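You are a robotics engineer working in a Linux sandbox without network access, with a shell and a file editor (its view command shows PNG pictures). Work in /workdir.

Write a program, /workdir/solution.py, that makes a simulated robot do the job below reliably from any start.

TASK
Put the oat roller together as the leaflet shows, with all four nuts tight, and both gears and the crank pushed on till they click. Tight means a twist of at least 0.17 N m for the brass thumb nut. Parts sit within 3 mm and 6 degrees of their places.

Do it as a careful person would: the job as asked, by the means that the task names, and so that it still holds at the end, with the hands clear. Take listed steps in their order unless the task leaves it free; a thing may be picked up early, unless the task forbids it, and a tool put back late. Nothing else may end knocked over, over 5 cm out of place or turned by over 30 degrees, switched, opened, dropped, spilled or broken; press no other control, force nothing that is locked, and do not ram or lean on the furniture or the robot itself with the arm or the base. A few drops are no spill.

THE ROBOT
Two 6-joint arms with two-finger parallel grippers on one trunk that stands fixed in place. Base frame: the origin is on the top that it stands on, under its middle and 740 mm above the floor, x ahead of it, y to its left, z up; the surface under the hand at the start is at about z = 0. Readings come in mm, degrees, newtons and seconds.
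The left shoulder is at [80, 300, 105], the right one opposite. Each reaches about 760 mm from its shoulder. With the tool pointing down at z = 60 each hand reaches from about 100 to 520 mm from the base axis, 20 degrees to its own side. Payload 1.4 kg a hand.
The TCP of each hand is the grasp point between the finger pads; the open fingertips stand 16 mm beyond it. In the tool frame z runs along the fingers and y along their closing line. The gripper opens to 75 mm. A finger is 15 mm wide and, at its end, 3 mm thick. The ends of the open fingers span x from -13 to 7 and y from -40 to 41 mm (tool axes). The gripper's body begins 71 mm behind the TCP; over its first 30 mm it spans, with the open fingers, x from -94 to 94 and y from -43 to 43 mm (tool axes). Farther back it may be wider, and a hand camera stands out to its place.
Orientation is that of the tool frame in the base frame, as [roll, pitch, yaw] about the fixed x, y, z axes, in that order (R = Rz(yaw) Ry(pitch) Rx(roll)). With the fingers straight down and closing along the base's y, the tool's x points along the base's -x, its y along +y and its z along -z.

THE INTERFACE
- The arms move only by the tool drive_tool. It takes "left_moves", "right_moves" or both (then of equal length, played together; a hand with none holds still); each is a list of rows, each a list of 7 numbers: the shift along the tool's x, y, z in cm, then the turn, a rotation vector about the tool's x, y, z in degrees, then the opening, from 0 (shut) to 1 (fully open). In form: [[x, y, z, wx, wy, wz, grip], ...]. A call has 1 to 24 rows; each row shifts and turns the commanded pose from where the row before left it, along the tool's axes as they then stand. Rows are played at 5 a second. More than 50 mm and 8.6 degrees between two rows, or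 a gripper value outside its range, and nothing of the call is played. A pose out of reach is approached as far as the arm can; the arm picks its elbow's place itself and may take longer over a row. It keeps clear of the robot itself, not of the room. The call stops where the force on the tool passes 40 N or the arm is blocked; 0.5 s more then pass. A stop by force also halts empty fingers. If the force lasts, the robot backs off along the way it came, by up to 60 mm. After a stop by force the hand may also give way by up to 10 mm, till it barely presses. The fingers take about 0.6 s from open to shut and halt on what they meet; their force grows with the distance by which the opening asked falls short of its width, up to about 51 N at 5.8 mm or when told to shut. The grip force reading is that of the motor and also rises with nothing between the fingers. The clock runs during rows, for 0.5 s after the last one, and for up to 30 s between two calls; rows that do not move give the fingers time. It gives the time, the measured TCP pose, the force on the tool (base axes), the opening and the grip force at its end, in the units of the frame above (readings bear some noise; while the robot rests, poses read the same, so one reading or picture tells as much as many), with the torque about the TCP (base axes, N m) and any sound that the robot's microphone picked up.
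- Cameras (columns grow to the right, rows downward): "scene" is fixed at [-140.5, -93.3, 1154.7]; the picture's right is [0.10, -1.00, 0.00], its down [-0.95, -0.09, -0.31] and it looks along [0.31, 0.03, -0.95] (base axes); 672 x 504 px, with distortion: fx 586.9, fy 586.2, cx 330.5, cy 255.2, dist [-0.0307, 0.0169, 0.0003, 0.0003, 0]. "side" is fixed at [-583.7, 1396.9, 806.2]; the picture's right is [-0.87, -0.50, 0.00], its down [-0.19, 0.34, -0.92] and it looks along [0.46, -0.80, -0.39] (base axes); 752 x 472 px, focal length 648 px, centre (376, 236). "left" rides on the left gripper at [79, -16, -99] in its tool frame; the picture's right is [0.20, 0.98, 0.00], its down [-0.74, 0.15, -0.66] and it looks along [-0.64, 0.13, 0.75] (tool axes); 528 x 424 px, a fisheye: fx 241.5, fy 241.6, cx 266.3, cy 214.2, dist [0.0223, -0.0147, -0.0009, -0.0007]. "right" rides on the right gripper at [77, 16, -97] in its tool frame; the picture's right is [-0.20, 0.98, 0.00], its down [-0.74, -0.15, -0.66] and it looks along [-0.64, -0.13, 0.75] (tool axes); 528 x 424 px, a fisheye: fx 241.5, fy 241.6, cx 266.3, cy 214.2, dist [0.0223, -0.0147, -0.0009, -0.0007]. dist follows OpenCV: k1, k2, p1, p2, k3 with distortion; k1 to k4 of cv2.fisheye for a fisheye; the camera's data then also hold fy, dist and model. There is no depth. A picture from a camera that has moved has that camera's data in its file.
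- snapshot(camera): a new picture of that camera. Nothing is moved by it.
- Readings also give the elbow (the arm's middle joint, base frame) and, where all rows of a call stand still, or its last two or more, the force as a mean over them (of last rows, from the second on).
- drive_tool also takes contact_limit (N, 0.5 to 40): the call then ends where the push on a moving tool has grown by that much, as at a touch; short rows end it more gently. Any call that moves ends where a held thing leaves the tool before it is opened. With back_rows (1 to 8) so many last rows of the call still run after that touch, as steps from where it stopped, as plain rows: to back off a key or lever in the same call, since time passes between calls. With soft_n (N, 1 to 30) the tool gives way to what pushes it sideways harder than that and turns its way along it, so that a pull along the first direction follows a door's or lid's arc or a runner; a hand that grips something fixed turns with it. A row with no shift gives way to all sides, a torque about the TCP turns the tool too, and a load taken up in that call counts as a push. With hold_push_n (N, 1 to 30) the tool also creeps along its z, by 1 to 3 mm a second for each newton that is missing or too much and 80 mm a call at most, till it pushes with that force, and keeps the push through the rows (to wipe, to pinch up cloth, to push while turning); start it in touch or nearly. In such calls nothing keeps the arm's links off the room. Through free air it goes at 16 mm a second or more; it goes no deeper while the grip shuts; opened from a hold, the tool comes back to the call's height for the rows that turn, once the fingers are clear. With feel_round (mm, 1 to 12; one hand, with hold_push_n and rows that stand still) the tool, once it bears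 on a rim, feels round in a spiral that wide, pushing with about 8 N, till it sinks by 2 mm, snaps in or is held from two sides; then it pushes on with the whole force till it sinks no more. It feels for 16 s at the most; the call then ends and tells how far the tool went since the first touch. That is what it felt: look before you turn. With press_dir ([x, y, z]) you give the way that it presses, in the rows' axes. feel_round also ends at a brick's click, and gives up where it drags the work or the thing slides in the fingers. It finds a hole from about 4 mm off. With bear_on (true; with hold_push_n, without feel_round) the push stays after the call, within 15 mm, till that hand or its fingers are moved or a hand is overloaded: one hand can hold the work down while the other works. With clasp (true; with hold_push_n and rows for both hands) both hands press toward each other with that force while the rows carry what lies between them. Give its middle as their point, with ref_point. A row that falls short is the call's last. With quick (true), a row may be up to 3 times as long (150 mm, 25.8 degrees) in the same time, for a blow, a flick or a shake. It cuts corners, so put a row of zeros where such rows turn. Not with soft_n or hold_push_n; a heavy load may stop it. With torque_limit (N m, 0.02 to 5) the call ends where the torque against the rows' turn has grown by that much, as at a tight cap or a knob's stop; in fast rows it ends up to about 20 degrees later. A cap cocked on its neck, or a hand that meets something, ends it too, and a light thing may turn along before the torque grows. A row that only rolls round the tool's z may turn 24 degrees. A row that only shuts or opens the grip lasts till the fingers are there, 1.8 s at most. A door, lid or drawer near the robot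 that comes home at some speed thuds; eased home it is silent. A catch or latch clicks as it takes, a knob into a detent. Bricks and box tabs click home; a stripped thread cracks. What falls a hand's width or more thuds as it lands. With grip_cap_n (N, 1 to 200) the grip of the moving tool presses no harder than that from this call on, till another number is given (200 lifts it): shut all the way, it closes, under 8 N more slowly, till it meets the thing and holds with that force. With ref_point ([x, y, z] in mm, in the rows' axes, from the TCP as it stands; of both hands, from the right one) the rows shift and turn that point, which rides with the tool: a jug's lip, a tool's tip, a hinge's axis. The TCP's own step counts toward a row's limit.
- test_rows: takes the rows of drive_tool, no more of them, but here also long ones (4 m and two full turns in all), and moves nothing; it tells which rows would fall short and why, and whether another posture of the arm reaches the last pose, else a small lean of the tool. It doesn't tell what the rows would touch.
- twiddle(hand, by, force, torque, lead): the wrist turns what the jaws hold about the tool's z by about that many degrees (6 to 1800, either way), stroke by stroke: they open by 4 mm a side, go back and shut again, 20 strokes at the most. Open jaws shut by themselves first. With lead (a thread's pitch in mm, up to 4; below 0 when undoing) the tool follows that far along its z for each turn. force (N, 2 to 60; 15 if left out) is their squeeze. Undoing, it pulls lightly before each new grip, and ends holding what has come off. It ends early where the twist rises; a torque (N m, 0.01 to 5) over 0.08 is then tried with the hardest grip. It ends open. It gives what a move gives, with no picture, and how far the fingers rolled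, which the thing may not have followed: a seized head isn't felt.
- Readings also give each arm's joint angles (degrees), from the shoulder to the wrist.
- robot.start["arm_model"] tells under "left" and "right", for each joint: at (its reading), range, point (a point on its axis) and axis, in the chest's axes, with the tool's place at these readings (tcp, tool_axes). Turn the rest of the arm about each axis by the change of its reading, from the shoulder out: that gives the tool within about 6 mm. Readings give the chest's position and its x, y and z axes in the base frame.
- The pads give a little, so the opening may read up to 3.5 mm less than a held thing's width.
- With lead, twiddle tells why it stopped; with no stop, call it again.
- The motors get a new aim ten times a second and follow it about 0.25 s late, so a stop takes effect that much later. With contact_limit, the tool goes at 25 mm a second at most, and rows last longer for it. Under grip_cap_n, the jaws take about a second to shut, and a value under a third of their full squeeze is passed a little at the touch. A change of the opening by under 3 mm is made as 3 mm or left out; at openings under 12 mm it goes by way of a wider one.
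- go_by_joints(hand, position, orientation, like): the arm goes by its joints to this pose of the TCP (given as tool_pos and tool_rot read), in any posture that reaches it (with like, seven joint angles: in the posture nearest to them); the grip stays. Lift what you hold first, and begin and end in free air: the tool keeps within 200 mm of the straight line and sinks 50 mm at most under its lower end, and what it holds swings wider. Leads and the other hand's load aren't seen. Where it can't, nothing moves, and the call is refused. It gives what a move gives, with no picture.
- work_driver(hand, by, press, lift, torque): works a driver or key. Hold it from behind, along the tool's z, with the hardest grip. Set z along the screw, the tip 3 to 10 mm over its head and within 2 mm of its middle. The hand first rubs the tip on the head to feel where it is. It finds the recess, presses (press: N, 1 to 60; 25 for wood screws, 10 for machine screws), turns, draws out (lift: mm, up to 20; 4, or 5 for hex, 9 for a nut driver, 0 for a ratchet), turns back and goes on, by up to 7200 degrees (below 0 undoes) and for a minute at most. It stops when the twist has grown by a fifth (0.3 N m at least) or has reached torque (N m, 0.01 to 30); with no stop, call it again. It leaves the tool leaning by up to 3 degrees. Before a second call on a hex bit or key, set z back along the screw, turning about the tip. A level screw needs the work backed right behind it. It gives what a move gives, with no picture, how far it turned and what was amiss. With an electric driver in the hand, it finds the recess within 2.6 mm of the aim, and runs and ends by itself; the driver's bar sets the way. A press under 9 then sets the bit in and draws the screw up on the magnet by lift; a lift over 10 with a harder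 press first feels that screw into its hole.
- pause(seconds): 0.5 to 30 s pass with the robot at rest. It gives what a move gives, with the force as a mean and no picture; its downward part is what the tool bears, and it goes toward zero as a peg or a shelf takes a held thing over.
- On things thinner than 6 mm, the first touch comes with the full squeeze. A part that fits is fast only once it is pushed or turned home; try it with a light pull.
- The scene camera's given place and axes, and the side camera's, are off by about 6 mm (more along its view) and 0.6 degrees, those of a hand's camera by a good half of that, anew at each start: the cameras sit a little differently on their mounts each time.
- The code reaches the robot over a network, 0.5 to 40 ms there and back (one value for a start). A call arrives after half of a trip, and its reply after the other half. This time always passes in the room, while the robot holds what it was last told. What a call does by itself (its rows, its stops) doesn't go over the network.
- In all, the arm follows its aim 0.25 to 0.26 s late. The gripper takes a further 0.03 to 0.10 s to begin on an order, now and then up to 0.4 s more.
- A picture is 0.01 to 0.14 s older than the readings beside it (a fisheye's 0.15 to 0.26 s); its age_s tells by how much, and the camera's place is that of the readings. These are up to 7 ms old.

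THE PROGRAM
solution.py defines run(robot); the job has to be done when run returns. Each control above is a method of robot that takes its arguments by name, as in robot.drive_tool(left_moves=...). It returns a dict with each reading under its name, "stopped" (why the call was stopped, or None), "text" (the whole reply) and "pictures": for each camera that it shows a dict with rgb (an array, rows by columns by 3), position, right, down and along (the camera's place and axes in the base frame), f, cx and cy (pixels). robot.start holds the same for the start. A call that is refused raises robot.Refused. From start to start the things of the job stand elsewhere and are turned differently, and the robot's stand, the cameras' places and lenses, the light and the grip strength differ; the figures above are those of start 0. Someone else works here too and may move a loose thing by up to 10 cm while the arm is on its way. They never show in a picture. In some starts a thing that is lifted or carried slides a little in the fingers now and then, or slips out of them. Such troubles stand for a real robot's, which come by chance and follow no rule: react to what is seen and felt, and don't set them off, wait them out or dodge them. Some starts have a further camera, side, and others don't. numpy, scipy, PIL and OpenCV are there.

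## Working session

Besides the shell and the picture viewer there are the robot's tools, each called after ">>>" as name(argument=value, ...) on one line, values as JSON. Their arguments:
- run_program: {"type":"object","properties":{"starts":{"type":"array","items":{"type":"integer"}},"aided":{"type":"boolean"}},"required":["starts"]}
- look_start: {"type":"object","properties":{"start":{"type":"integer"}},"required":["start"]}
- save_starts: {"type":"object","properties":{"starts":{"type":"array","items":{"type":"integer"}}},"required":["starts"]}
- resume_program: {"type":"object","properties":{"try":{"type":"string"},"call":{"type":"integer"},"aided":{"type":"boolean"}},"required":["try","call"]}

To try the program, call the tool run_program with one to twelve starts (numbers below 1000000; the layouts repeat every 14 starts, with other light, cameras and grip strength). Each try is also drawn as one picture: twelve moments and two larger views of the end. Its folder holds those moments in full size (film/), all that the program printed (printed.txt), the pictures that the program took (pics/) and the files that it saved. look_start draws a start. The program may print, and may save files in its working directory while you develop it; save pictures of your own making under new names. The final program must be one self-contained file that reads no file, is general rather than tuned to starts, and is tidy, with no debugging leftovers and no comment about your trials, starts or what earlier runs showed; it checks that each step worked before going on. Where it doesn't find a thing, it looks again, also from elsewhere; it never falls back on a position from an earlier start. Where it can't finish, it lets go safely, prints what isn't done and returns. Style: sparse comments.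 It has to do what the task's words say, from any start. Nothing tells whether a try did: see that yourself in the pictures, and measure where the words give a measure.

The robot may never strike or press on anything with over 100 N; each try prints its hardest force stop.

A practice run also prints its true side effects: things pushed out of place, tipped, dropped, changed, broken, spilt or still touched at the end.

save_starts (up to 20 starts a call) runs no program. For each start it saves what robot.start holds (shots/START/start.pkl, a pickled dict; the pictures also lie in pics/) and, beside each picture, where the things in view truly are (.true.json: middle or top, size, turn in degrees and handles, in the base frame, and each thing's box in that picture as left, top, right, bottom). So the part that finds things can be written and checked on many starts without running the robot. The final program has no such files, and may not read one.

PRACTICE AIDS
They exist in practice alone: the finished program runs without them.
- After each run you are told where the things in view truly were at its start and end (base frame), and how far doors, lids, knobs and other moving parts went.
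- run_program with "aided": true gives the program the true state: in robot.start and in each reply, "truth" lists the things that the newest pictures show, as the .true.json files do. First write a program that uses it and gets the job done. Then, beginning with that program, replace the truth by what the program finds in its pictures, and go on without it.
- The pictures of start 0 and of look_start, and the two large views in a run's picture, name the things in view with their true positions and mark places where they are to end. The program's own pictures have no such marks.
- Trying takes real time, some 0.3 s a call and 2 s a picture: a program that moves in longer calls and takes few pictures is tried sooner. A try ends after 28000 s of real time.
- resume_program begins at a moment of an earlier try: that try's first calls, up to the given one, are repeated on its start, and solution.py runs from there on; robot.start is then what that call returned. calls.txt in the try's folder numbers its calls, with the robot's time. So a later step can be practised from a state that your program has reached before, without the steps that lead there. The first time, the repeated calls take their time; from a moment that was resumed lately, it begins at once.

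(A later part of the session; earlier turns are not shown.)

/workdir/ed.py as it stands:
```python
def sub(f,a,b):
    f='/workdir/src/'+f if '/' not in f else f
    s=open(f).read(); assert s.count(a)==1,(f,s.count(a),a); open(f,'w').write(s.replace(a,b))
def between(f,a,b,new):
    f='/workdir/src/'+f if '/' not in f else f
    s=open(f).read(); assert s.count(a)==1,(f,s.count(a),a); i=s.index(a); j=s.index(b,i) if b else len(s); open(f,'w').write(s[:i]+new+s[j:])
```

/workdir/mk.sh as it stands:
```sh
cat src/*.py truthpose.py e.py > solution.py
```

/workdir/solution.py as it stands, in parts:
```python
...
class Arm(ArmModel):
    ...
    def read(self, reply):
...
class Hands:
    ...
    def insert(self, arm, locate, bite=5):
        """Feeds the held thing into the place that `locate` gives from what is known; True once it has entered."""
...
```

```bash
cd /workdir && cat src/j_move.py src/k_haul.py
```

```text
# ---------------------------------------------------------------- rearranging things on the table

def floor_map(points, discs=()):
    """A function that tells how far places on the table are from some points, from discs (x, y, r) and from the trunk."""
    corner, free = np.array(EVERYWHERE[0]), np.ones((525, 350), np.uint8)
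    cells = np.clip((points[:, :2] - corner) / 4 + 0.5, 0, (349, 524)).astype(int)
    free[cells[:, 1], cells[:, 0]] = 0
    for x, y, r in [(0, 0, 50), (-60, 0, 50), *discs]:
        cv2.circle(free, (round((x - corner[0]) / 4), round((y - corner[1]) / 4)), round(r / 4), 0, -1)
    distance = 4 * cv2.distanceTransform(free, cv2.DIST_L2, 5)
    return lambda P: lookup(distance, (P[..., :2] - corner) / 4)


def beyond(value, low, high):
    return np.maximum(np.maximum(low - value, value - high), 0)


def reach_of(arm, P):
    return np.linalg.norm(P[..., :2] - arm.chain.foot[:2], axis=-1)


def finger_spots(thing, outward):
    """Where a fingertip may draw a thing in: hooked over its far top edge, or pressed on its top."""
    P = apply(thing.pose, thing.shape.skin[0])
    centre = P.mean(0)
    P = P[np.abs((P - centre) @ np.cross(UP, outward)) < 5]
    along, top = (P - centre) @ outward, P[:, 2].max()
    spots = [(along[P[:, 2] > top - 2.5].max() + 6, top - 1.6)]
    spots += [(s, P[np.abs(along - s) < 3, 2].max()) for s in (0, -8, -24, -40) if np.any(np.abs(along - s) < 3)]
    return [np.r_[(centre + s * outward)[:2], z] for s, z in spots]


class Mover(Hands):
    def pick_ways(self, thing, skip=()):
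        return by_cost(way for arm in self.arms
                       for way in pick_choices(Room(arm, skip, alone=True), thing.kind, thing.pose, grips_of(thing.kind)).some(8))

    def place_ways(self, thing, places, skip=()):
        rooms = [Room(arm, (thing, *skip), alone=True) for arm in self.arms]
        return by_cost(way for room, place in product(rooms, places)
                       for way in place_choices(room, thing.kind, place, grips_of(thing.kind)).some(max(3, 8 // len(places))))

    def carry_ways(self, things, places, skip=(), extra=()):
        """Ways to take one of some like things straight to one of the places."""
        kind, ways = things[0].kind, []
        for arm in self.arms:
            room = Room(arm, skip, alone=True)
            ends = [place_choices(Room(arm, skip, extra, True), kind, place, grips_of(kind)) for place in places]
            for thing in things:
                first = pick_choices(room, kind, thing.pose, grips_of(kind))
                for k, second in enumerate(ends):
                    for way in cheapest(first, second):
                        way.thing, way.place = thing, k
                        ways.append(way)
        return by_cost(ways)

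    def stops(self, thing, lying, zone):
        """Clear places for a thing, within the part of the table that things stood on, and what each costs."""
        space = floor_map(Room(self.arms[0], (thing,), alone=True).points, [*self.reserved, *zone])
        spots = np.array(list(product(range(-20, 660, 24), range(-720, 721, 24), [0])), float)
        spots = spots[((spots[:, :2] @ self.table[:, :2].T + self.table[:, 2]).max(1) < -0.5 * thing.shape.radius) & (space(spots) > 20)]
        spins = rz(np.arange(0, 1 if thing.kind in ROUND else 360 / len(symmetries(thing.kind)), 20.0))
        lying = moved(lying, -apply(lying, thing.shape.middle) * [1, 1, 0])
        stops = (moved(np.tile(np.eye(4), (len(spots), 1, 1)), spots)[:, None] @ spins @ lying).reshape(-1, 4, 4)
        room = (space(apply(stops, thing.shape.balls[:, :3])) - thing.shape.balls[:, 3]).min(1)
        stops, room = stops[room > 10], room[room > 10]
        awkward = [np.minimum(beyond(reach_of(arm, stops[:, :3, 3]), 230, 500) / 100, 1.5) for arm in self.arms]
        return stops, 25 / np.minimum(room, 60) + np.min(awkward, 0) + 0.4 * np.max(awkward, 0)

    def best_stop(self, thing, lying, givers, takers=(), zone=()):
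        """A place where one of the giving ways can leave a thing for one of the taking ways: (giver, pose), or None."""
        kind, legs = thing.kind, [leg for leg in (givers, takers) if leg]
        stops, cost = self.stops(thing, lying, zone)
        poses = stops[:, None] @ symmetries(kind)[::3 if kind in ROUND else 1]

        def bound(way):
            G = poses @ way.grip.tool
            level = slant(G.reshape(-1, 1, 4, 4)).reshape(G.shape[:2])
            return (level + np.maximum(strain(way.arm, G), strain(way.arm, G @ shift(z=-42)))).min(1)

        def exact(leg, way, T):
            if leg is givers:
                return place_choices(rooms[way.arm], kind, Place(T), [way.grip]).exact(0)[0]
            return pick_choices(Room(way.arm, (thing,), [(thing.shape, T)], True), kind, T, [way.grip]).exact(0)[0]

        rooms = {arm: Room(arm, (thing,), alone=True) for arm in self.arms}
        tables, best = [np.array([way.cost + bound(way) for way in leg]) for leg in legs] if len(stops) else [], (np.inf, None)
        for tries in range(200 if tables else 0):
            total = cost + sum(table.min(0) for table in tables)
            s = total.argmin()
            if total[s] + 0.3 + tries / 20 >= best[0]:
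                break
            near, found = np.linalg.norm(stops[:, :2, 3] - stops[s, :2, 3], axis=1) < 40, cost[s]
            chosen = [table[:, s].argmin() for table in tables]
            for leg, table, i in zip(legs, tables, chosen):
                true = leg[i].cost + exact(leg, leg[i], stops[s])
                table[i, near] += np.clip(true - table[i, s], 0, 1.5)
                found += true
            cost[s] += 1
            if found < best[0]:
                best = found, (givers[chosen[0]], stops[s])
        return best[1]

    def relay(self, thing, givers, takers=(), zone=()):
        found = self.best_stop(thing, thing.pose if thing.pose[2, 3] < 30 else thing.stood, givers, takers, zone)
        log('RELAY', thing.kind, np.round(thing.middle), len(givers), len(takers), found and np.round(found[1][:2, 3]))  #D
        if found:
            self.pick(thing, found[0])
            self.set_down(found[0].arm, found[1])
        return bool(found)

    def put_aside(self, thing, zone=(), busy=()):
        if not self.relay(thing, self.lay_hold(thing, busy), (), zone):
            raise Trouble('there is no room for the %s' % thing.kind)

    def make_way(self, plan, busy):
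        """Puts aside the loose thing that is most in the way of a plan; False if the plan fails even without them all."""
        others = [t for t in self.loose() if t not in busy and t.kind not in ROLLERS]
        ways = plan(others) if others and len(busy) < 4 else []
        if not ways:
            return False
        zone = ways[0].zone

        def distance(thing):
            balls = placed(thing.pose, thing.shape.balls)
            return (cdist(balls[:, :3], zone[:, :3]) - balls[:, 3:] - zone[:, 3]).min()

        blocker = min(others, key=distance)
        log('MAKE WAY', blocker.kind, distance(blocker), [t.kind for t in busy])  #D
        self.put_aside(blocker, zone[zone[:, 2] - zone[:, 3] < 2 * blocker.middle[2] + 10][:, [0, 1, 3]], busy)
        return True

    def lay_hold(self, thing, busy=()):
        """Ways to pick a thing up, once others are out of the way and it has been drawn within reach."""
        busy, failed = (*busy, thing), 0
        for _ in range(12):
            ways = self.pick_ways(thing)
            if ways:
                return ways
            if not self.make_way(lambda skip: self.pick_ways(thing, skip), busy):
                ways = self.draw_ways(thing)
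                if ways:
                    failed += not self.draw(thing, ways[failed // 2 % len(ways)], min(5 + 2.5 * failed, 10))
                elif not self.make_way(lambda skip: self.draw_ways(thing, skip), busy):
                    break
        raise Trouble('the %s cannot be reached' % thing.kind)

    def draw_ways(self, thing, skip=()):
        """For each spot of a far thing, the best way to draw it nearer with a fingertip."""
        arm = min(self.arms, key=lambda a: reach_of(a, thing.middle))
        room, balls = Room(arm, (thing, *skip), alone=True), placed(thing.pose, thing.shape.balls)
        space, radial = floor_map(room.points), unit((thing.middle - arm.chain.foot) * [1, 1, 0])
        skin, wanted = apply(thing.pose, thing.shape.skin[0][::3]), np.clip(reach_of(arm, thing.middle) - 615, 35, 70)
        found = {}
        for angle, length in product((0, 15, -15, 30, -30, 45, -45), (wanted, 30) if reach_of(arm, thing.middle) > 560 else ()):
            outward = apply(rz(angle), radial)
            steps = np.outer(np.linspace(0, -length, 5), outward)
            gaps = space(skin + steps[:, None]).min(1)
            if gaps[1:].min() < min(gaps[0], 8):
                continue
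            for k, spot in enumerate(finger_spots(thing, outward)):
                own = k / 2 + (angle / 30) ** 2 + (wanted - length) / 25 + 10 / min(gaps[-1] + 3, 30)
                if k in found and found[k].cost < own + 1:
                    continue
                G = touches(spot, UP, radial, (-12, 0, 12), range(34, 76, 3), 13)
                G = G[apply(G, hand_shape(13, arm.chain.sign).hull)[..., 2].min(-1) > 3]
                paths = np.stack([moved(G, 2.5 * UP), moved(G, 16 * UP), moved(G, 2.5 * UP + steps[-1])], 1)
                for way in Choices(room, [Grip(np.eye(4), spot, 0, own)], paths[None], (0,)).some(1) if len(G) else []:
                    way.step, way.swept = steps[-1], np.vstack([balls + [*step, 0] for step in steps])
                    found[k] = min(way, found.get(k, way), key=lambda w: w.cost)
        return by_cost(found.values())

    def draw(self, thing, way, force):
        """Draws a thing along the table with a fingertip; True if it followed."""
        arm, G = way.arm, moved(way.path[0], -2.5 * UP)
        point, start, offset = apply(inv(G), way.grip.centre), thing.middle, moved(G, -thing.middle)
        log('DRAW', thing.kind, np.round(thing.middle), round(reach_of(arm, thing.middle)), np.round(G[:3, :3].T, 2).tolist(), way.grip.centre - start, way.step, round(way.cost, 1), force)  #D
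        self.go(arm, arm.joints_for(moved(G, 28 * UP + 40 * unit(way.step)))[0], 13)
        self.world.loosen(thing, spread((0, 0, thing.kind not in ROUND), (1, 1, 0)), flat_axes(thing))
        self.sight(arm, thing)
        arm.line(moved(offset, thing.middle + 16 * UP + 12 * unit(way.step)))
        self.sight(arm, thing)
        G, start, push = moved(offset, thing.middle), thing.middle, (point, -force * UP)
        arm.line(moved(G, 5 * UP), 5)
        log('over', apply(arm.pose, point) - apply(G, point), arm.force, arm.q, arm.stopped)  #D
        arm.line(G, 3, trust=0, push=push)
        log('pressed', apply(arm.pose, point) - apply(G, point), arm.force, arm.stopped)  #D
        arm.line(moved(G, way.step), 8, trust=0, push=push)
        log('drawn', apply(arm.pose, point) - apply(G, point), arm.force, arm.stopped)  #D
        arm.line(moved(G, way.step + 25 * UP), 8, trust=0)
        view, T = View(arm.picture()), thing.pose
        for share in (0.9, 0.5, 0):
            self.world.put_on_table(thing, moved(T, share * way.step), 8, 10)
            arm.look(view)
            if (thing.match or 0) > 0.45:
                log('after', thing.middle - start, thing.match)  #D
                return np.linalg.norm(thing.middle - start) > 12
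        self.refind(thing)
        return np.linalg.norm(thing.middle - start) > 12


# ---------------------------------------------------------------- bringing the base to where it can be worked on

SWING = 170.0
XS, YS, YAWS = np.arange(-40, 810, 10.0), np.arange(-760, 770, 10.0), np.arange(0, 360, 6.0)
RELAY_COST = 1.5


def spin(v, angle):
    c, s = np.cos(angle), np.sin(angle)
    return np.stack([c * v[..., 0] - s * v[..., 1], s * v[..., 0] + c * v[..., 1]], -1)


def trail(stud, step, pieces=4):
    """How the base (x, y, yaw in radians, from where it stood) swings behind a stud that is drawn along a step."""
    states, yaw = [], np.zeros(stud.shape[:-1])
    for k in range(pieces):
        lever = unit(spin(stud, yaw))
        yaw = yaw + (lever[..., 0] * step[..., 1] - lever[..., 1] * step[..., 0]) / pieces / SWING
        states.append(np.concatenate([stud + step * (k + 1) / pieces - spin(stud, yaw), yaw[..., None]], -1))
    return np.stack(states, -2)


STROKES = np.array([(stud, length * spin(unit(stud), np.radians(angle))) for stud in STUDS
                    for angle in range(-100, 101, 25) for length in (45, 80, 120)])
TRAILS = trail(STROKES[:, 0], STROKES[:, 1])


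def flat_pose(state):
    return moved(rz(np.degrees(state[..., 2])), state * [1, 1, 0])


def flat_state(T):
    return np.r_[T[:2, 3], np.radians(yaw_of(T))]


def onward(state, move):
    return np.concatenate([state[..., :2] + spin(move, state[..., 2]), state[..., 2:] + move[..., 2:]], -1)


def cell(state):
    return (np.round(np.degrees(state[..., 2]) / 6).astype(int) % len(YAWS),
            *(np.clip(np.round((state[..., k] - ticks[0]) / 10).astype(int), 0, len(ticks) - 1) for k, ticks in enumerate((XS, YS))))


def contacts(outlines, margin):
    """For each yaw and place of the base, one bit for each outline that it comes near."""
    ring = margin * spin(np.array([1.0, 0]), np.arange(8) * np.pi / 4)
    plate = (np.array(list(product((-85, 85), (-72, 72))))[:, None] + ring).reshape(-1, 2)
    bits = np.zeros((len(YAWS), len(XS), len(YS)), np.int32)
    for k, outline in enumerate(outlines):
        outline = outline[ConvexHull(outline[:, :2]).vertices, :2] - (XS[0], YS[0])
        for layer, yaw in zip(bits, np.radians(YAWS)):
            P = np.round(1.6 * (outline[:, None] + spin(plate, yaw)).reshape(-1, 2)[:, ::-1]).astype(np.int32)
            layer |= cv2.fillConvexPoly(np.zeros_like(layer), cv2.convexHull(P), 1 << k, shift=4)
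    return bits


def outline(thing):
    return apply(thing.pose, thing.shape.hull)


class Hauler(Mover):
    def roller_tables(self, arm, kind):
        """The cost of taking a roller from the cradle to its seat, as the first and as the second, by the base's distance and turn."""
        grips, place = grips_of(kind), SEATS[kind][0]
        others = [t for t in self.loose() + [self.base] if t.kind not in ROLLERS]
        ways = pick_choices(Room(arm, others, alone=True), kind, self.world.of(kind)[0].pose, grips).some(len(grips))
        bases = np.array([shift(*arm.chain.foot[:2]) @ shift(r) for r in range(180, 661, 20)])[:, None] @ rz(np.arange(0, 360, 10.0))
        mate = ROLLERS[kind == ROLLERS[0]]
        kit = [apply(seat.goal, shape_of('frame').skin[0]) for seat in SEATS['frame']] + [shape_of('base').skin[0]]
        kit, beside = np.vstack([P[P[:, 2] > 75][::2] for P in kit]), apply(SEATS[mate][0].goal, shape_of(mate).skin[0])
        tables = np.full((2, *bases.shape[:2]), 9.0)
        for way in ways:
            hand = hand_shape(round(way.grip.opening(2)), arm.chain.sign)
            for G in (place.goals(kind) @ way.grip.tool)[len(way.grip.tool) % 2::2]:
                if G[2, 2] < -0.2 and hand.depth(apply(inv(G), kit)).min() > 1.5:
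                    cost = way.cost + 0.6 * G[2, 1] ** 2 + strain(arm, bases[..., None, :, :] @ place.paths(G)[[0, 3, 4]]).max(-1)
                    for table in tables[:1 + (hand.depth(apply(inv(G), beside)).min() > 1.5)]:
                        np.minimum(table, cost, out=table)
        return tables + 10 * (tables == 9) + 0.3 * maximum_filter(tables, (1, 3, 3), mode=('nearest', 'nearest', 'wrap'))

    def awkwardness(self):
        """For each yaw and place of the base, what it would cost to put the kit together there."""
        yaw, P = np.radians(YAWS)[:, None, None], np.dstack(np.meshgrid(XS, YS, indexing='ij'))
        gears, rollers, cost = [], [], np.zeros((len(YAWS), len(XS), len(YS)))
        for arm in self.arms:
            d, r = P - arm.chain.foot[:2], reach_of(arm, P)
            turned = np.degrees(yaw - np.arctan2(d[..., 1], d[..., 0])) % 360
            gears.append((beyond(r, 345, 445) / 18) ** 2 + (beyond(turned, 125, 235) / 12) ** 2)
            at = np.clip(np.round((r - 180) / 20).astype(int), 0, 24), np.round(turned / 10).astype(int) % 36
            rollers.append([table[at] for kind in ROLLERS for table in self.roller_tables(arm, kind)])
        fluted, fluted_last, black, black_last = np.min(rollers, 0)
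        cost += np.min(gears, 0) + 0.6 * np.minimum(fluted + black_last, black + fluted_last)
        tall = floor_map(apply(self.world.of('leaflet')[0].pose, shape_of('leaflet').skin[0]))
        for ahead, room in ((0, 175), (150, 110), (220, 110)):
            cost += np.minimum((beyond(tall(P + spin(np.array([ahead, 0]), yaw)), room, np.inf) / 20) ** 2, 9)
        for thing in self.loose():
            cost += 0.6 * np.all([(reach_of(arm, thing.middle) > 640) | (reach_of(arm, P) > 520) for arm in self.arms], 0)
            arm = min(self.arms, key=lambda a: reach_of(a, thing.middle))
            if reach_of(arm, thing.middle) > 560 or thing.kind in ROLLERS:
                lane = floor_map(np.linspace(arm.chain.foot, thing.middle, 200))
                cost += np.minimum((beyond(lane(P), 150, np.inf) / 40) ** 2, 3) * (reach_of(arm, thing.middle) > 480)
        for corner in product((-85, 85), (-72, 72)):
            cost[((P + spin(np.array(corner), yaw)) @ self.table[:, :2].T + self.table[:, 2]).max(-1) > 25] = np.inf
        return cost

    def base_route(self, awkward, stuck, barred):
        """The cheapest strokes for the base, the states that it passes, and the things that must make way."""
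        free = [t for t in self.loose() if t.kind not in ROLLERS and t not in stuck and min(reach_of(a, t.middle) for a in self.arms) < 640]
        fixed = [outline(t) for t in self.world.known if t not in free and t is not self.base]
        fixed += [*np.split(FOOT_PLATES, 2), np.array(list(product((-100, 45), (-45, 45))))]
        blocked = (contacts(fixed, 8) > 0) | (awkward == np.inf)
        touched, crowded = (contacts(list(map(outline, free)), margin) for margin in (6, 26))
        finish = awkward + 1.5 * (contacts(fixed, 26) > 0)
        hope = np.where(blocked, np.inf, finish).astype(np.float32)
        for _, (axis, step) in product(range(36), enumerate((0.13, 0.07, 0.07))):
            np.minimum(hope, np.minimum(np.roll(hope, 1, axis), np.roll(hope, -1, axis)) + np.float32(step), out=hope)
        start = flat_state(self.base.pose)
        states, cost, bits, strokes = start[None], np.zeros(1), np.zeros(1, np.int32), np.zeros((1, 0), int)
        best = np.inf, [], 0
        for depth in range(12):
            last = bits | crowded[cell(states)] * bool(depth)
            total = cost + RELAY_COST * np.bitwise_count(last) + np.minimum(finish[cell(states)], 1e4)
            if total.min() < best[0]:
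                best = total.min(), strokes[total.argmin()], last[total.argmin()]
            passed = onward(states[:, None, None], TRAILS)
            ends = [states[:, None, :2] + spin(v, states[:, None, 2]) for v in (STROKES[:, 0], STROKES.sum(1))]
            effort = np.min([sum((beyond(reach_of(arm, end), 230, 520) / 70) ** 2 for end in ends) for arm in self.arms], 0)
            allowed = (effort < 5) & ~blocked[cell(passed)].any(-1)
            if not depth:
                allowed[0, barred] = False
            i, k = np.nonzero(allowed)
            states, cost, strokes = passed[i, k, -1], cost[i] + 1 + effort[i, k], np.c_[strokes[i], k]
            bits = bits[i] | np.bitwise_or.reduce(touched[cell(passed[i, k])], -1)
            order = np.argsort(cost + RELAY_COST * np.bitwise_count(bits) + hope[cell(states)])
            order = order[np.sort(np.unique(np.ravel_multi_index([c[order] // 2 for c in cell(states)], hope.shape), return_index=True)[1])][:2500]
            states, cost, bits, strokes = states[order], cost[order], bits[order], strokes[order]
            if not len(order) or cost.min() + hope.min() > best[0]:
                break
        passed = [start]
        for k in best[1]:
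            passed += list(onward(passed[-1], TRAILS[k]))
        log('ROUTE', round(best[0], 1), list(best[1]), 'from', start * [1, 1, 57.3], 'to', passed[-1] * [1, 1, 57.3], round(finish[cell(passed[-1])], 1), round(hope.min(), 1), [t.kind for k, t in enumerate(free) if best[2] >> k & 1])  #D
        return list(best[1]), passed, [t for k, t in enumerate(free) if best[2] >> k & 1]

    def reserve(self, states):
        end = flat_pose(states[-1])
        self.reserved = [(*apply(flat_pose(state), (x, y, 0))[:2], 52) for state in states for x, y in product((-52, 0, 52), (-38, 38))]
        self.reserved += [(*apply(end, (x, 0, 0))[:2], r) for x, r in ((0, 135), (130, 55), (190, 55))]

    def haul_ways(self, stroke):
        base, (stud, step) = self.base, STROKES[stroke]
        grips = [g for g in grips_of('base') if np.allclose(g.centre[:2], stud)]
        force, ways = base.pose[:3, :3] @ np.r_[3.5 * unit(step), 10], []
        for arm in self.arms:
            ends = []
            for T in (base.pose, base.pose @ flat_pose(TRAILS[stroke, -1])):
                room, G = Room(arm, (base,), [(base.shape, T)], True), T @ np.array([g.tool for g in grips])[:, None]
                ends.append(Choices(room, grips, pick_paths(G), (6, 4), wrench(room, G, force)))
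            ways += cheapest(*ends)
        return by_cost(ways)

    def haul(self, stroke, way):
        """Takes most of the base's weight at one stud and draws it along the table."""
        base, arm, (stud, step) = self.base, way.arm, STROKES[stroke]
        self.grasp(base, way)
        arm.fingers(0)
        if not 1.5 < arm.opening < 8:
            raise Trouble('the grip on a stud failed')
        B, point, tool = base.pose, apply(inv(arm.hold.tool), arm.hold.centre), inv(base.pose) @ arm.pose
        start = apply(arm.pose, point)
        for lift in range(16, 32, 3):
            push = point, B[:3, :3] @ np.r_[5 * unit(step), lift]
            arm.line(moved(B @ tool, 4 * UP), 3, trust=0, push=push)
            log('lift', lift, arm.opening, apply(arm.pose, point) - start, arm.force, arm.torque, round(gap(arm.pose, B @ tool)[1], 1))  #D
            if apply(arm.pose, point)[2] > start[2] + 8 or abs(arm.force[2]) > 25 or arm.stopped:
                break
        way_points = moved(B @ flat_pose(TRAILS[stroke]) @ tool, 4 * UP)
        arm.follow(arm.joints_for(way_points)[0], 7, trust=0, push=push)
        log('hauled', arm.opening, apply(arm.pose, point) - apply(way_points[-1], point), arm.force, arm.torque, round(gap(arm.pose, way_points[-1])[1], 1), arm.stopped)  #D
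        T = B @ flat_pose(trail(stud, ((apply(arm.pose, point) - start) @ B[:3, :3])[:2])[-1])
        self.world.put(base, T, None, spread((0.05, 0.05, 2 + np.linalg.norm(step) / 20), (2, 2, 0.1)), shift(*stud))
        arm.line(T @ tool, 3, trust=0)
        arm.fingers(arm.hold.opening(way.spare))
        arm.resync()
        arm.retreat(42)
        self.sight(arm, base)
        log('after', flat_state(T) * [1, 1, 57.3], flat_state(base.pose) * [1, 1, 57.3], base.match, 'planned', flat_state(B @ flat_pose(TRAILS[stroke, -1])) * [1, 1, 57.3], 'stud', stud, 'step', step)  #D

    def bring_base(self):
        awkward, stuck, barred, hauls = self.awkwardness(), [], [], 0
        for _ in range(36):
            in_the_way = []
            try:
                self.review()
                strokes, states, in_the_way = self.base_route(awkward, stuck, barred)
                if not strokes or hauls > 13:
                    break
                self.reserve(states)
                if in_the_way:
                    in_the_way.sort(key=lambda t: np.linalg.norm(t.middle - self.base.middle))
                    self.put_aside(in_the_way[0])
                    continue
                barred.append(strokes[0])
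                for way in self.haul_ways(strokes[0])[:1]:
                    self.haul(strokes[0], way)
                    barred, hauls = [], hauls + 1
            except Trouble as trouble:
                stuck += [t for t in in_the_way[:1] if not t.lost]
                self.recover(trouble)
        self.reserve([flat_state(self.base.pose)])

    def recover(self, trouble):
        """Frees the hands after a step went wrong."""
        log('TROUBLE', repr(trouble), traceback.format_exc() if not isinstance(trouble, Trouble) else '')  #D
        if self.tried:
            self.tried.cost, self.tried = self.tried.cost + 0.8, None
        for arm in self.arms:
            arm.resync()
            if arm.held:
                self.put_back(arm)
            elif arm.pose[2, 3] < 230:
                if arm.grip < arm.opening - 1:
                    arm.fingers(arm.opening + 10)
                arm.retreat(30)

    def put_back(self, arm):
        thing, place = arm.held, arm.place
        if place and place.left(thing.pose) < place.entry + 8 and gap(place.at(place.left(thing.pose)), thing.pose)[0] < 12:
            arm.line(place.at(place.entry + 16 - place.left(thing.pose), arm.pose), 4, trust=0)
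        self.check_hold(arm, 2)
        grip, room = Grip(inv(thing.rel), arm.hold.centre, arm.hold.width, 0), Room(arm, alone=True, slack=2.5)
        if thing.kind in ROLLERS or place_choices(room, thing.kind, Place(thing.stood), [grip]).some(1):
            return self.set_down(arm, thing.stood)
        found = self.best_stop(thing, thing.stood, [SimpleNamespace(arm=arm, grip=grip, cost=0)])
        if not found:
            raise Trouble('there is no room for the %s' % thing.kind)
        self.set_down(arm, found[1])
```

```bash
cd /workdir && python3 - <<'E'
import sys; sys.path.insert(0,'/workdir')
from ed import *
sub('k_haul.py','[len(way.grip.tool) % 2::2]','[::2]')
E
sh mk.sh && python3 -c "import ast;ast.parse(open('solution.py').read());print('ok')"
```

```text
ok
```

>>> run_program(starts=[42,43,46,47,48,49,50,51,52,53,54,55], aided=true)

```text
start 42: the program ran to its end; ended at 1537 s after 593 calls; force stops 0; side effects: none; picture: runs/022_start42/film.png
truly, at the start (base frame, mm): oat roller base middle [205.0, -101.0, 62.0], turned 3.0 degrees; side frame middle [300.0, 202.0, 41.0], turned -70.0 degrees; bearing bar middle [394.0, 218.0, 11.0], turned -4.0 degrees; side frame middle [124.0, 23.0, 41.0], turned 73.0 degrees; bearing bar middle [230.0, 408.0, 11.0], turned -134.0 degrees; fluted roller middle [275.0, -310.0, 26.0], turned -169.0 degrees; black roller middle [333.0, -292.0, 26.0], turned -169.0 degrees; oat hopper middle [429.0, -135.0, 38.0], turned 166.0 degrees; hopper lid middle [290.0, -485.0, 17.0], turned -42.0 degrees; flake box middle [473.0, 33.0, 20.0], turned -166.0 degrees; brass gear middle [190.0, -245.0, 6.0], turned 75.0 degrees; white gear middle [477.0, -321.0, 6.0], turned 146.0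 degrees; roller crank middle [127.0, -444.0, 11.0], turned 2.0 degrees; brass thumb nut middle [343.0, 98.0, 8.0], turned 111.0 degrees; brass thumb nut middle [253.0, 102.0, 8.0], turned 91.0 degrees; brass thumb nut middle [256.0, 324.0, 8.0], turned 29.0 degrees
truly, at the end (base frame, mm): oat roller base middle [258.0, -80.0, 62.0], turned 61.0 degrees; side frame middle [235.0, -120.0, 61.0], turned -118.0 degrees; bearing bar middle [394.0, 218.0, 11.0], turned -4.0 degrees; side frame middle [280.0, -39.0, 61.0], turned 61.0 degrees; bearing bar middle [230.0, 408.0, 11.0], turned -134.0 degrees; fluted roller middle [275.0, -310.0, 26.0], turned -169.0 degrees; black roller middle [333.0, -292.0, 26.0], turned -169.0 degrees; oat hopper middle [429.0, -135.0, 38.0], turned 166.0 degrees; hopper lid middle [290.0, -485.0, 17.0], turned -42.0 degrees; flake box middle [256.0, -79.0, 45.0], turned 62.0 degrees; brass gear middle [190.0, -245.0, 6.0], turned 75.0 degrees; white gear middle [477.0, -321.0, 6.0], turned 146.0 degrees; roller crank middle [127.0, -444.0, 11.0], turned 2.0 degrees; brass thumb nut middle [343.0, 98.0, 8.0], turned 111.0 degrees; brass thumb nut middle [253.0, 102.0, 8.0], turned 91.0 degrees; brass thumb nut middle [256.0, 324.0, 8.0], turned 29.0 degrees

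start 43: the program ran to its end; ended at 3052 s after 1011 calls; force stops 0; side effects: none; picture: runs/022_start43/film.png
truly, at the start (base frame, mm): oat roller base middle [343.0, 227.0, 62.0], turned -125.0 degrees; side frame middle [523.0, 149.0, 41.0], turned -133.0 degrees; bearing bar middle [589.0, 205.0, 11.0], turned 48.0 degrees; side frame middle [653.0, 359.0, 41.0], turned -40.0 degrees; bearing bar middle [304.0, 498.0, 11.0], turned 7.0 degrees; fluted roller middle [112.0, 68.0, 26.0], turned 131.0 degrees; black roller middle [157.0, 27.0, 26.0], turned 131.0 degrees; oat hopper middle [334.0, -85.0, 38.0], turned 122.0 degrees; hopper lid middle [215.0, -257.0, 17.0], turned -114.0 degrees; flake box middle [454.0, 33.0, 20.0], turned 172.0 degrees; brass gear middle [51.0, 91.0, 6.0], turned -161.0 degrees; white gear middle [-56.0, -104.0, 6.0], turned 1.0 degrees; roller crank middle [51.0, -141.0, 11.0], turned -37.0 degrees; brass thumb nut middle [585.0, 423.0, 8.0], turned 36.0 degrees; brass thumb nut middle [681.0, 239.0, 8.0], turned -45.0 degrees; brass thumb nut middle [387.0, 394.0, 8.0], turned 23.0 degrees
truly, at the end (base frame, mm): oat roller base middle [309.0, 79.0, 62.0], turned -76.0 degrees; side frame middle [319.0, 34.0, 61.0], turned -76.0 degrees; bearing bar middle [319.0, 41.0, 113.0], turned 103.0 degrees; side frame middle [297.0, 123.0, 61.0], turned 103.0 degrees; bearing bar middle [299.0, 117.0, 113.0], turned -77.0 degrees; fluted roller middle [296.0, 63.0, 96.0], turned 14.0 degrees; black roller middle [325.0, 76.0, 96.0], turned 14.0 degrees; oat hopper middle [333.0, -85.0, 38.0], turned 119.0 degrees; hopper lid middle [215.0, -257.0, 17.0], turned -114.0 degrees; flake box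 middle [299.0, 76.0, 40.0], turned -75.0 degrees; brass gear middle [-15.0, 115.0, 6.0], turned 100.0 degrees; white gear middle [-56.0, -104.0, 6.0], turned 1.0 degrees; roller crank middle [51.0, -141.0, 11.0], turned -37.0 degrees; brass thumb nut middle [585.0, 423.0, 8.0], turned 36.0 degrees; brass thumb nut middle [681.0, 239.0, 8.0], turned -45.0 degrees; brass thumb nut middle [387.0, 394.0, 8.0], turned 23.0 degrees

start 46: the program ran to its end; ended at 1813 s after 646 calls; force stops 0; side effects: none; picture: runs/022_start46/film.png
truly, at the start (base frame, mm): oat roller base middle [277.0, -183.0, 62.0], turned 179.0 degrees; side frame middle [112.0, -100.0, 41.0], turned 9.0 degrees; bearing bar middle [287.0, 168.0, 11.0], turned -1.0 degrees; side frame middle [475.0, 261.0, 41.0], turned 5.0 degrees; bearing bar middle [337.0, 17.0, 11.0], turned -103.0 degrees; fluted roller middle [233.0, -394.0, 26.0], turned -180.0 degrees; black roller middle [293.0, -386.0, 26.0], turned -180.0 degrees; oat hopper middle [517.0, -214.0, 38.0], turned 57.0 degrees; hopper lid middle [502.0, -442.0, 17.0], turned 65.0 degrees; flake box middle [463.0, -86.0, 20.0], turned -94.0 degrees; brass gear middle [249.0, -666.0, 6.0], turned -7.0 degrees; white gear middle [368.0, -297.0, 6.0], turned 129.0 degrees; roller crank middle [170.0, -580.0, 11.0], turned -16.0 degrees; brass thumb nut middle [201.0, 253.0, 8.0], turned -12.0 degrees; brass thumb nut middle [540.0, 17.0, 8.0], turned 107.0 degrees; brass thumb nut middle [312.0, 274.0, 8.0], turned -173.0 degrees
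truly, at the end (base frame, mm): oat roller base middle [235.0, -102.0, 62.0], turned 82.0 degrees; side frame middle [241.0, -55.0, 61.0], turned 82.0 degrees; bearing bar middle [287.0, 168.0, 11.0], turned -1.0 degrees; side frame middle [227.0, -148.0, 61.0], turned -98.0 degrees; bearing bar middle [337.0, 17.0, 11.0], turned -103.0 degrees; fluted roller middle [233.0, -394.0, 26.0], turned -180.0 degrees; black roller middle [293.0, -386.0, 26.0], turned -180.0 degrees; oat hopper middle [517.0, -214.0, 38.0], turned 57.0 degrees; hopper lid middle [502.0, -442.0, 17.0], turned 65.0 degrees; flake box middle [242.0, -103.0, 44.0], turned 82.0 degrees; brass gear middle [249.0, -666.0, 6.0], turned -7.0 degrees; white gear middle [368.0, -297.0, 6.0], turned 129.0 degrees; roller crank middle [170.0, -580.0, 11.0], turned -16.0 degrees; brass thumb nut middle [201.0, 253.0, 8.0], turned -12.0 degrees; brass thumb nut middle [540.0, 17.0, 8.0], turned 107.0 degrees; brass thumb nut middle [312.0, 274.0, 8.0], turned -173.0 degrees

start 47: the program ran to its end; ended at 1410 s after 513 calls; force stops 0; side effects: none; picture: runs/022_start47/film.png
truly, at the start (base frame, mm): oat roller base middle [322.0, -45.0, 62.0], turned -84.0 degrees; side frame middle [128.0, -88.0, 41.0], turned -92.0 degrees; bearing bar middle [193.0, 460.0, 11.0], turned 100.0 degrees; side frame middle [495.0, 232.0, 41.0], turned -171.0 degrees; bearing bar middle [375.0, 371.0, 11.0], turned 146.0 degrees; fluted roller middle [283.0, -274.0, 26.0], turned -146.0 degrees; black roller middle [329.0, -235.0, 26.0], turned -146.0 degrees; oat hopper middle [513.0, -103.0, 38.0], turned 162.0 degrees; hopper lid middle [477.0, -357.0, 17.0], turned -170.0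 degrees; flake box middle [328.0, 190.0, 20.0], turned -1.0 degrees; brass gear middle [95.0, -161.0, 6.0], turned 26.0 degrees; white gear middle [309.0, -497.0, 6.0], turned 122.0 degrees; roller crank middle [173.0, -416.0, 11.0], turned 16.0 degrees; brass thumb nut middle [254.0, 171.0, 8.0], turned -136.0 degrees; brass thumb nut middle [129.0, 36.0, 8.0], turned 114.0 degrees; brass thumb nut middle [518.0, 418.0, 8.0], turned -179.0 degrees
truly, at the end (base frame, mm): oat roller base middle [322.0, -45.0, 62.0], turned -84.0 degrees; side frame middle [326.0, -91.0, 61.0], turned -84.0 degrees; bearing bar middle [193.0, 460.0, 11.0], turned 100.0 degrees; side frame middle [317.0, 2.0, 61.0], turned 96.0 degrees; bearing bar middle [375.0, 371.0, 11.0], turned 146.0 degrees; fluted roller middle [283.0, -274.0, 26.0], turned -146.0 degrees; black roller middle [329.0, -235.0, 26.0], turned -146.0 degrees; oat hopper middle [513.0, -103.0, 38.0], turned 162.0 degrees; hopper lid middle [477.0, -357.0, 17.0], turned -170.0 degrees; flake box middle [314.0, -47.0, 40.0], turned -85.0 degrees; brass gear middle [95.0, -161.0, 6.0], turned 26.0 degrees; white gear middle [309.0, -497.0, 6.0], turned 122.0 degrees; roller crank middle [173.0, -416.0, 11.0], turned 16.0 degrees; brass thumb nut middle [254.0, 171.0, 8.0], turned -136.0 degrees; brass thumb nut middle [129.0, 36.0, 8.0], turned 114.0 degrees; brass thumb nut middle [518.0, 418.0, 8.0], turned -179.0 degrees

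start 48: the program did not end by itself; ended at 50 s after 17 calls; force stops 0; side effects: none; picture: runs/022_start48/film.png
truly, at the start (base frame, mm): oat roller base middle [347.0, -382.0, 62.0], turned 145.0 degrees; side frame middle [396.0, -151.0, 41.0], turned 142.0 degrees; bearing bar middle [50.0, -97.0, 11.0], turned 106.0 degrees; side frame middle [134.0, 136.0, 41.0], turned 122.0 degrees; bearing bar middle [281.0, -95.0, 11.0], turned 38.0 degrees; fluted roller middle [459.0, -535.0, 26.0], turned -152.0 degrees; black roller middle [509.0, -501.0, 26.0], turned -152.0 degrees; oat hopper middle [466.0, -270.0, 38.0], turned -63.0 degrees; hopper lid middle [815.0, -265.0, 17.0], turned -179.0 degrees; flake box middle [370.0, 47.0, 20.0], turned -168.0 degrees; brass gear middle [557.0, -342.0, 6.0], turned 120.0 degrees; white gear middle [695.0, -644.0, 6.0], turned -35.0 degrees; roller crank middle [642.0, -552.0, 11.0], turned 40.0 degrees; brass thumb nut middle [130.0, -52.0, 8.0], turned 90.0 degrees; brass thumb nut middle [287.0, -238.0, 8.0], turned -80.0 degrees; brass thumb nut middle [231.0, 122.0, 8.0], turned 95.0 degrees
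truly, at the end (base frame, mm): oat roller base middle [347.0, -382.0, 62.0], turned 145.0 degrees; side frame middle [396.0, -151.0, 41.0], turned 142.0 degrees; bearing bar middle [50.0, -97.0, 11.0], turned 106.0 degrees; side frame middle [134.0, 136.0, 41.0], turned 122.0 degrees; bearing bar middle [281.0, -95.0, 11.0], turned 38.0 degrees; fluted roller middle [459.0, -535.0, 26.0], turned -152.0 degrees; black roller middle [509.0, -501.0, 26.0], turned -152.0 degrees; oat hopper middle [466.0, -270.0, 38.0], turned -63.0 degrees; hopper lid middle [815.0, -265.0, 17.0], turned -179.0 degrees; flake box middle [370.0, 47.0, 20.0], turned -168.0 degrees; brass gear middle [557.0, -342.0, 6.0], turned 120.0 degrees; white gear middle [695.0, -644.0, 6.0], turned -35.0 degrees; roller crank middle [642.0, -552.0, 11.0], turned 40.0 degrees; brass thumb nut middle [130.0, -52.0, 8.0], turned 90.0 degrees; brass thumb nut middle [287.0, -238.0, 8.0], turned -80.0 degrees; brass thumb nut middle [231.0, 122.0, 8.0], turned 95.0 degrees

start 49: the program ran to its end; ended at 639 s after 308 calls; force stops 14, the hardest at 40 N; side effects: none; picture: runs/022_start49/film.png
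truly, at the start (base frame, mm): oat roller base middle [703.0, -115.0, 62.0], turned 42.0 degrees; side frame middle [320.0, -213.0, 41.0], turned -88.0 degrees; bearing bar middle [345.0, 214.0, 11.0], turned -18.0 degrees; side frame middle [148.0, 1.0, 41.0], turned -143.0 degrees; bearing bar middle [-65.0, 127.0, 11.0], turned 33.0 degrees; fluted roller middle [557.0, -321.0, 26.0], turned -112.0 degrees; black roller middle [573.0, -262.0, 26.0], turned -112.0 degrees; oat hopper middle [424.0, -101.0, 38.0], turned 121.0 degrees; hopper lid middle [693.0, -438.0, 17.0], turned -46.0 degrees; flake box middle [449.0, 107.0, 20.0], turned -144.0 degrees; brass gear middle [456.0, -215.0, 6.0], turned -83.0 degrees; white gear middle [357.0, -358.0, 6.0], turned -174.0 degrees; roller crank middle [573.0, -528.0, 11.0], turned 38.0 degrees; brass thumb nut middle [114.0, -108.0, 8.0], turned 134.0 degrees; brass thumb nut middle [235.0, -122.0, 8.0], turned 141.0 degrees; brass thumb nut middle [323.0, -55.0, 8.0], turned 141.0 degrees
truly, at the end (base frame, mm): oat roller base middle [694.0, -73.0, 62.0], turned 20.0 degrees; side frame middle [320.0, -213.0, 41.0], turned -88.0 degrees; bearing bar middle [345.0, 214.0, 11.0], turned -18.0 degrees; side frame middle [148.0, 1.0, 41.0], turned -143.0 degrees; bearing bar middle [-65.0, 127.0, 11.0], turned 33.0 degrees; fluted roller middle [557.0, -321.0, 26.0], turned -112.0 degrees; black roller middle [573.0, -262.0, 26.0], turned -112.0 degrees; oat hopper middle [440.0, -454.0, 38.0], turned 42.0 degrees; hopper lid middle [693.0, -438.0, 17.0], turned -46.0 degrees; flake box middle [449.0, 107.0, 20.0], turned -144.0 degrees; brass gear middle [456.0, -215.0, 6.0], turned -83.0 degrees; white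 gear middle [357.0, -358.0, 6.0], turned -174.0 degrees; roller crank middle [573.0, -528.0, 11.0], turned 38.0 degrees; brass thumb nut middle [114.0, -108.0, 8.0], turned 134.0 degrees; brass thumb nut middle [235.0, -122.0, 8.0], turned 141.0 degrees; brass thumb nut middle [-14.0, -121.0, 8.0], turned 155.0 degrees

start 50: the program ran to its end; ended at 1544 s after 769 calls; force stops 0; side effects: none; picture: runs/022_start50/film.png
truly, at the start (base frame, mm): oat roller base middle [239.0, -421.0, 62.0], turned 168.0 degrees; side frame middle [372.0, -182.0, 41.0], turned -29.0 degrees; bearing bar middle [163.0, 77.0, 11.0], turned -17.0 degrees; side frame middle [149.0, -104.0, 41.0], turned -29.0 degrees; bearing bar middle [92.0, -44.0, 11.0], turned -20.0 degrees; fluted roller middle [408.0, -536.0, 26.0], turned -155.0 degrees; black roller middle [459.0, -504.0, 26.0], turned -155.0 degrees; oat hopper middle [543.0, -381.0, 38.0], turned -31.0 degrees; hopper lid middle [664.0, -296.0, 17.0], turned -108.0 degrees; flake box middle [292.0, -3.0, 20.0], turned 162.0 degrees; brass gear middle [776.0, -459.0, 6.0], turned -163.0 degrees; white gear middle [721.0, -414.0, 6.0], turned 162.0 degrees; roller crank middle [693.0, -569.0, 11.0], turned 33.0 degrees; brass thumb nut middle [189.0, -164.0, 8.0], turned 86.0 degrees; brass thumb nut middle [53.0, 60.0, 8.0], turned 52.0 degrees; brass thumb nut middle [303.0, -122.0, 8.0], turned 143.0 degrees
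truly, at the end (base frame, mm): oat roller base middle [432.0, -166.0, 62.0], turned -108.0 degrees; side frame middle [417.0, -209.0, 61.0], turned -108.0 degrees; bearing bar middle [445.0, -128.0, 113.0], turned -108.0 degrees; side frame middle [446.0, -121.0, 61.0], turned 72.0 degrees; bearing bar middle [420.0, -202.0, 113.0], turned -108.0 degrees; fluted roller middle [413.0, -172.0, 96.0], turned 163.0 degrees; black roller middle [446.0, -175.0, 96.0], turned 162.0 degrees; oat hopper middle [432.0, -166.0, 150.0], turned 71.0 degrees; hopper lid middle [432.0, -166.0, 199.0], turned -109.0 degrees; flake box middle [424.0, -164.0, 40.0], turned -108.0 degrees; brass gear middle [401.0, -211.0, 96.0], turned 162.0 degrees; white gear middle [394.0, -237.0, 26.0], turned -82.0 degrees; roller crank middle [359.0, -287.0, 11.0], turned -20.0 degrees; brass thumb nut middle [53.0, 60.0, 8.0], turned 52.0 degrees; brass thumb nut middle [303.0, -122.0, 8.0], turned 143.0 degrees; brass thumb nut middle [235.0, -201.0, 8.0], turned 103.0 degrees

start 51: the simulator could not run this start; take another

start 52: the program ran to its end; ended at 1707 s after 702 calls; force stops 0; side effects: none; picture: runs/022_start52/film.png
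truly, at the start (base frame, mm): oat roller base middle [481.0, -222.0, 62.0], turned -42.0 degrees; side frame middle [162.0, -246.0, 41.0], turned 44.0 degrees; bearing bar middle [347.0, -368.0, 11.0], turned -92.0 degrees; side frame middle [169.0, 202.0, 41.0], turned 89.0 degrees; bearing bar middle [328.0, 71.0, 11.0], turned -56.0 degrees; fluted roller middle [607.0, -400.0, 26.0], turned -114.0 degrees; black roller middle [625.0, -342.0, 26.0], turned -114.0 degrees; oat hopper middle [566.0, -74.0, 38.0], turned -57.0 degrees; hopper lid middle [824.0, -309.0, 17.0], turned -35.0 degrees; flake box middle [395.0, -34.0, 20.0], turned 43.0 degrees; brass gear middle [501.0, -407.0, 6.0], turned 44.0 degrees; white gear middle [377.0, -534.0, 6.0], turned -149.0 degrees; roller crank middle [676.0, -565.0, 11.0], turned 46.0 degrees; brass thumb nut middle [227.0, -47.0, 8.0], turned -180.0 degrees; brass thumb nut middle [477.0, 42.0, 8.0], turned -54.0 degrees; brass thumb nut middle [302.0, -296.0, 8.0], turned 174.0 degrees
truly, at the end (base frame, mm): oat roller base middle [223.0, -90.0, 62.0], turned 81.0 degrees; side frame middle [229.0, -44.0, 61.0], turned 80.0 degrees; bearing bar middle [347.0, -368.0, 11.0], turned -92.0 degrees; side frame middle [215.0, -136.0, 61.0], turned -99.0 degrees; bearing bar middle [328.0, 71.0, 11.0], turned -56.0 degrees; fluted roller middle [607.0, -400.0, 26.0], turned -114.0 degrees; black roller middle [625.0, -342.0, 26.0], turned -114.0 degrees; oat hopper middle [566.0, -74.0, 38.0], turned -57.0 degrees; hopper lid middle [824.0, -309.0, 17.0], turned -35.0 degrees; flake box middle [232.0, -90.0, 40.0], turned 80.0 degrees; brass gear middle [501.0, -407.0, 6.0], turned 44.0 degrees; white gear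 middle [377.0, -534.0, 6.0], turned -149.0 degrees; roller crank middle [676.0, -565.0, 11.0], turned 46.0 degrees; brass thumb nut middle [100.0, 94.0, 8.0], turned -160.0 degrees; brass thumb nut middle [477.0, 42.0, 8.0], turned -54.0 degrees; brass thumb nut middle [302.0, -296.0, 8.0], turned 174.0 degrees

start 53: the program ran to its end; ended at 1738 s after 635 calls; force stops 0; side effects: none; picture: runs/022_start53/film.png
truly, at the start (base frame, mm): oat roller base middle [288.0, -434.0, 62.0], turned -157.0 degrees; side frame middle [160.0, -213.0, 41.0], turned -40.0 degrees; bearing bar middle [139.0, 52.0, 11.0], turned -107.0 degrees; side frame middle [97.0, -120.0, 41.0], turned -113.0 degrees; bearing bar middle [298.0, -128.0, 11.0], turned -89.0 degrees; fluted roller middle [427.0, -568.0, 26.0], turned -162.0 degrees; black roller middle [482.0, -542.0, 26.0], turned -162.0 degrees; oat hopper middle [694.0, -324.0, 38.0], turned -145.0 degrees; hopper lid middle [764.0, -534.0, 17.0], turned 108.0 degrees; flake box middle [453.0, -271.0, 20.0], turned 108.0 degrees; brass gear middle [532.0, -408.0, 6.0], turned 120.0 degrees; white gear middle [701.0, -676.0, 6.0], turned -70.0 degrees; roller crank middle [552.0, -639.0, 11.0], turned 34.0 degrees; brass thumb nut middle [19.0, 120.0, 8.0], turned -29.0 degrees; brass thumb nut middle [399.0, -20.0, 8.0], turned -35.0 degrees; brass thumb nut middle [292.0, 122.0, 8.0], turned -176.0 degrees
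truly, at the end (base frame, mm): oat roller base middle [397.0, -185.0, 62.0], turned -107.0 degrees; side frame middle [410.0, -140.0, 61.0], turned 73.0 degrees; bearing bar middle [139.0, 52.0, 11.0], turned -107.0 degrees; side frame middle [383.0, -230.0, 61.0], turned -107.0 degrees; bearing bar middle [223.0, 167.0, 11.0], turned -29.0 degrees; fluted roller middle [427.0, -568.0, 26.0], turned -162.0 degrees; black roller middle [482.0, -542.0, 26.0], turned -162.0 degrees; oat hopper middle [694.0, -324.0, 38.0], turned -145.0 degrees; hopper lid middle [764.0, -534.0, 17.0], turned 108.0 degrees; flake box middle [388.0, -182.0, 40.0], turned -107.0 degrees; brass gear middle [532.0, -408.0, 6.0], turned 120.0 degrees; white gear middle [701.0, -676.0, 6.0], turned -70.0 degrees; roller crank middle [552.0, -639.0, 11.0], turned 34.0 degrees; brass thumb nut middle [19.0, 120.0, 8.0], turned -29.0 degrees; brass thumb nut middle [399.0, -20.0, 8.0], turned -35.0 degrees; brass thumb nut middle [292.0, 122.0, 8.0], turned -176.0 degrees

start 54: the simulator could not run this start; take another

start 55: the program did not end by itself; ended at 53 s after 16 calls; force stops 0; side effects: none; picture: runs/022_start55/film.png
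truly, at the start (base frame, mm): oat roller base middle [498.0, -59.0, 62.0], turned 46.0 degrees; side frame middle [263.0, -83.0, 41.0], turned -118.0 degrees; bearing bar middle [269.0, -317.0, 11.0], turned -127.0 degrees; side frame middle [119.0, -17.0, 41.0], turned -48.0 degrees; bearing bar middle [89.0, 105.0, 11.0], turned 144.0 degrees; fluted roller middle [455.0, -325.0, 26.0], turned -118.0 degrees; black roller middle [477.0, -269.0, 26.0], turned -118.0 degrees; oat hopper middle [684.0, -110.0, 38.0], turned 40.0 degrees; hopper lid middle [742.0, -273.0, 17.0], turned 1.0 degrees; flake box middle [389.0, 45.0, 20.0], turned 142.0 degrees; brass gear middle [555.0, -212.0, 6.0], turned 144.0 degrees; white gear middle [323.0, -260.0, 6.0], turned -14.0 degrees; roller crank middle [760.0, -437.0, 11.0], turned 54.0 degrees; brass thumb nut middle [166.0, -163.0, 8.0], turned -11.0 degrees; brass thumb nut middle [188.0, 325.0, 8.0], turned 95.0 degrees; brass thumb nut middle [189.0, 65.0, 8.0], turned 16.0 degrees
truly, at the end (base frame, mm): oat roller base middle [498.0, -59.0, 62.0], turned 46.0 degrees; side frame middle [263.0, -83.0, 41.0], turned -118.0 degrees; bearing bar middle [269.0, -317.0, 11.0], turned -127.0 degrees; side frame middle [119.0, -17.0, 41.0], turned -48.0 degrees; bearing bar middle [89.0, 105.0, 11.0], turned 144.0 degrees; fluted roller middle [455.0, -325.0, 26.0], turned -118.0 degrees; black roller middle [477.0, -269.0, 26.0], turned -118.0 degrees; oat hopper middle [684.0, -110.0, 38.0], turned 40.0 degrees; hopper lid middle [742.0, -273.0, 17.0], turned 1.0 degrees; flake box middle [389.0, 45.0, 20.0], turned 142.0 degrees; brass gear middle [555.0, -212.0, 6.0], turned 144.0 degrees; white gear middle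 [323.0, -260.0, 6.0], turned -14.0 degrees; roller crank middle [760.0, -437.0, 11.0], turned 54.0 degrees; brass thumb nut middle [166.0, -163.0, 8.0], turned -11.0 degrees; brass thumb nut middle [188.0, 325.0, 8.0], turned 95.0 degrees; brass thumb nut middle [189.0, 65.0, 8.0], turned 16.0 degrees
```

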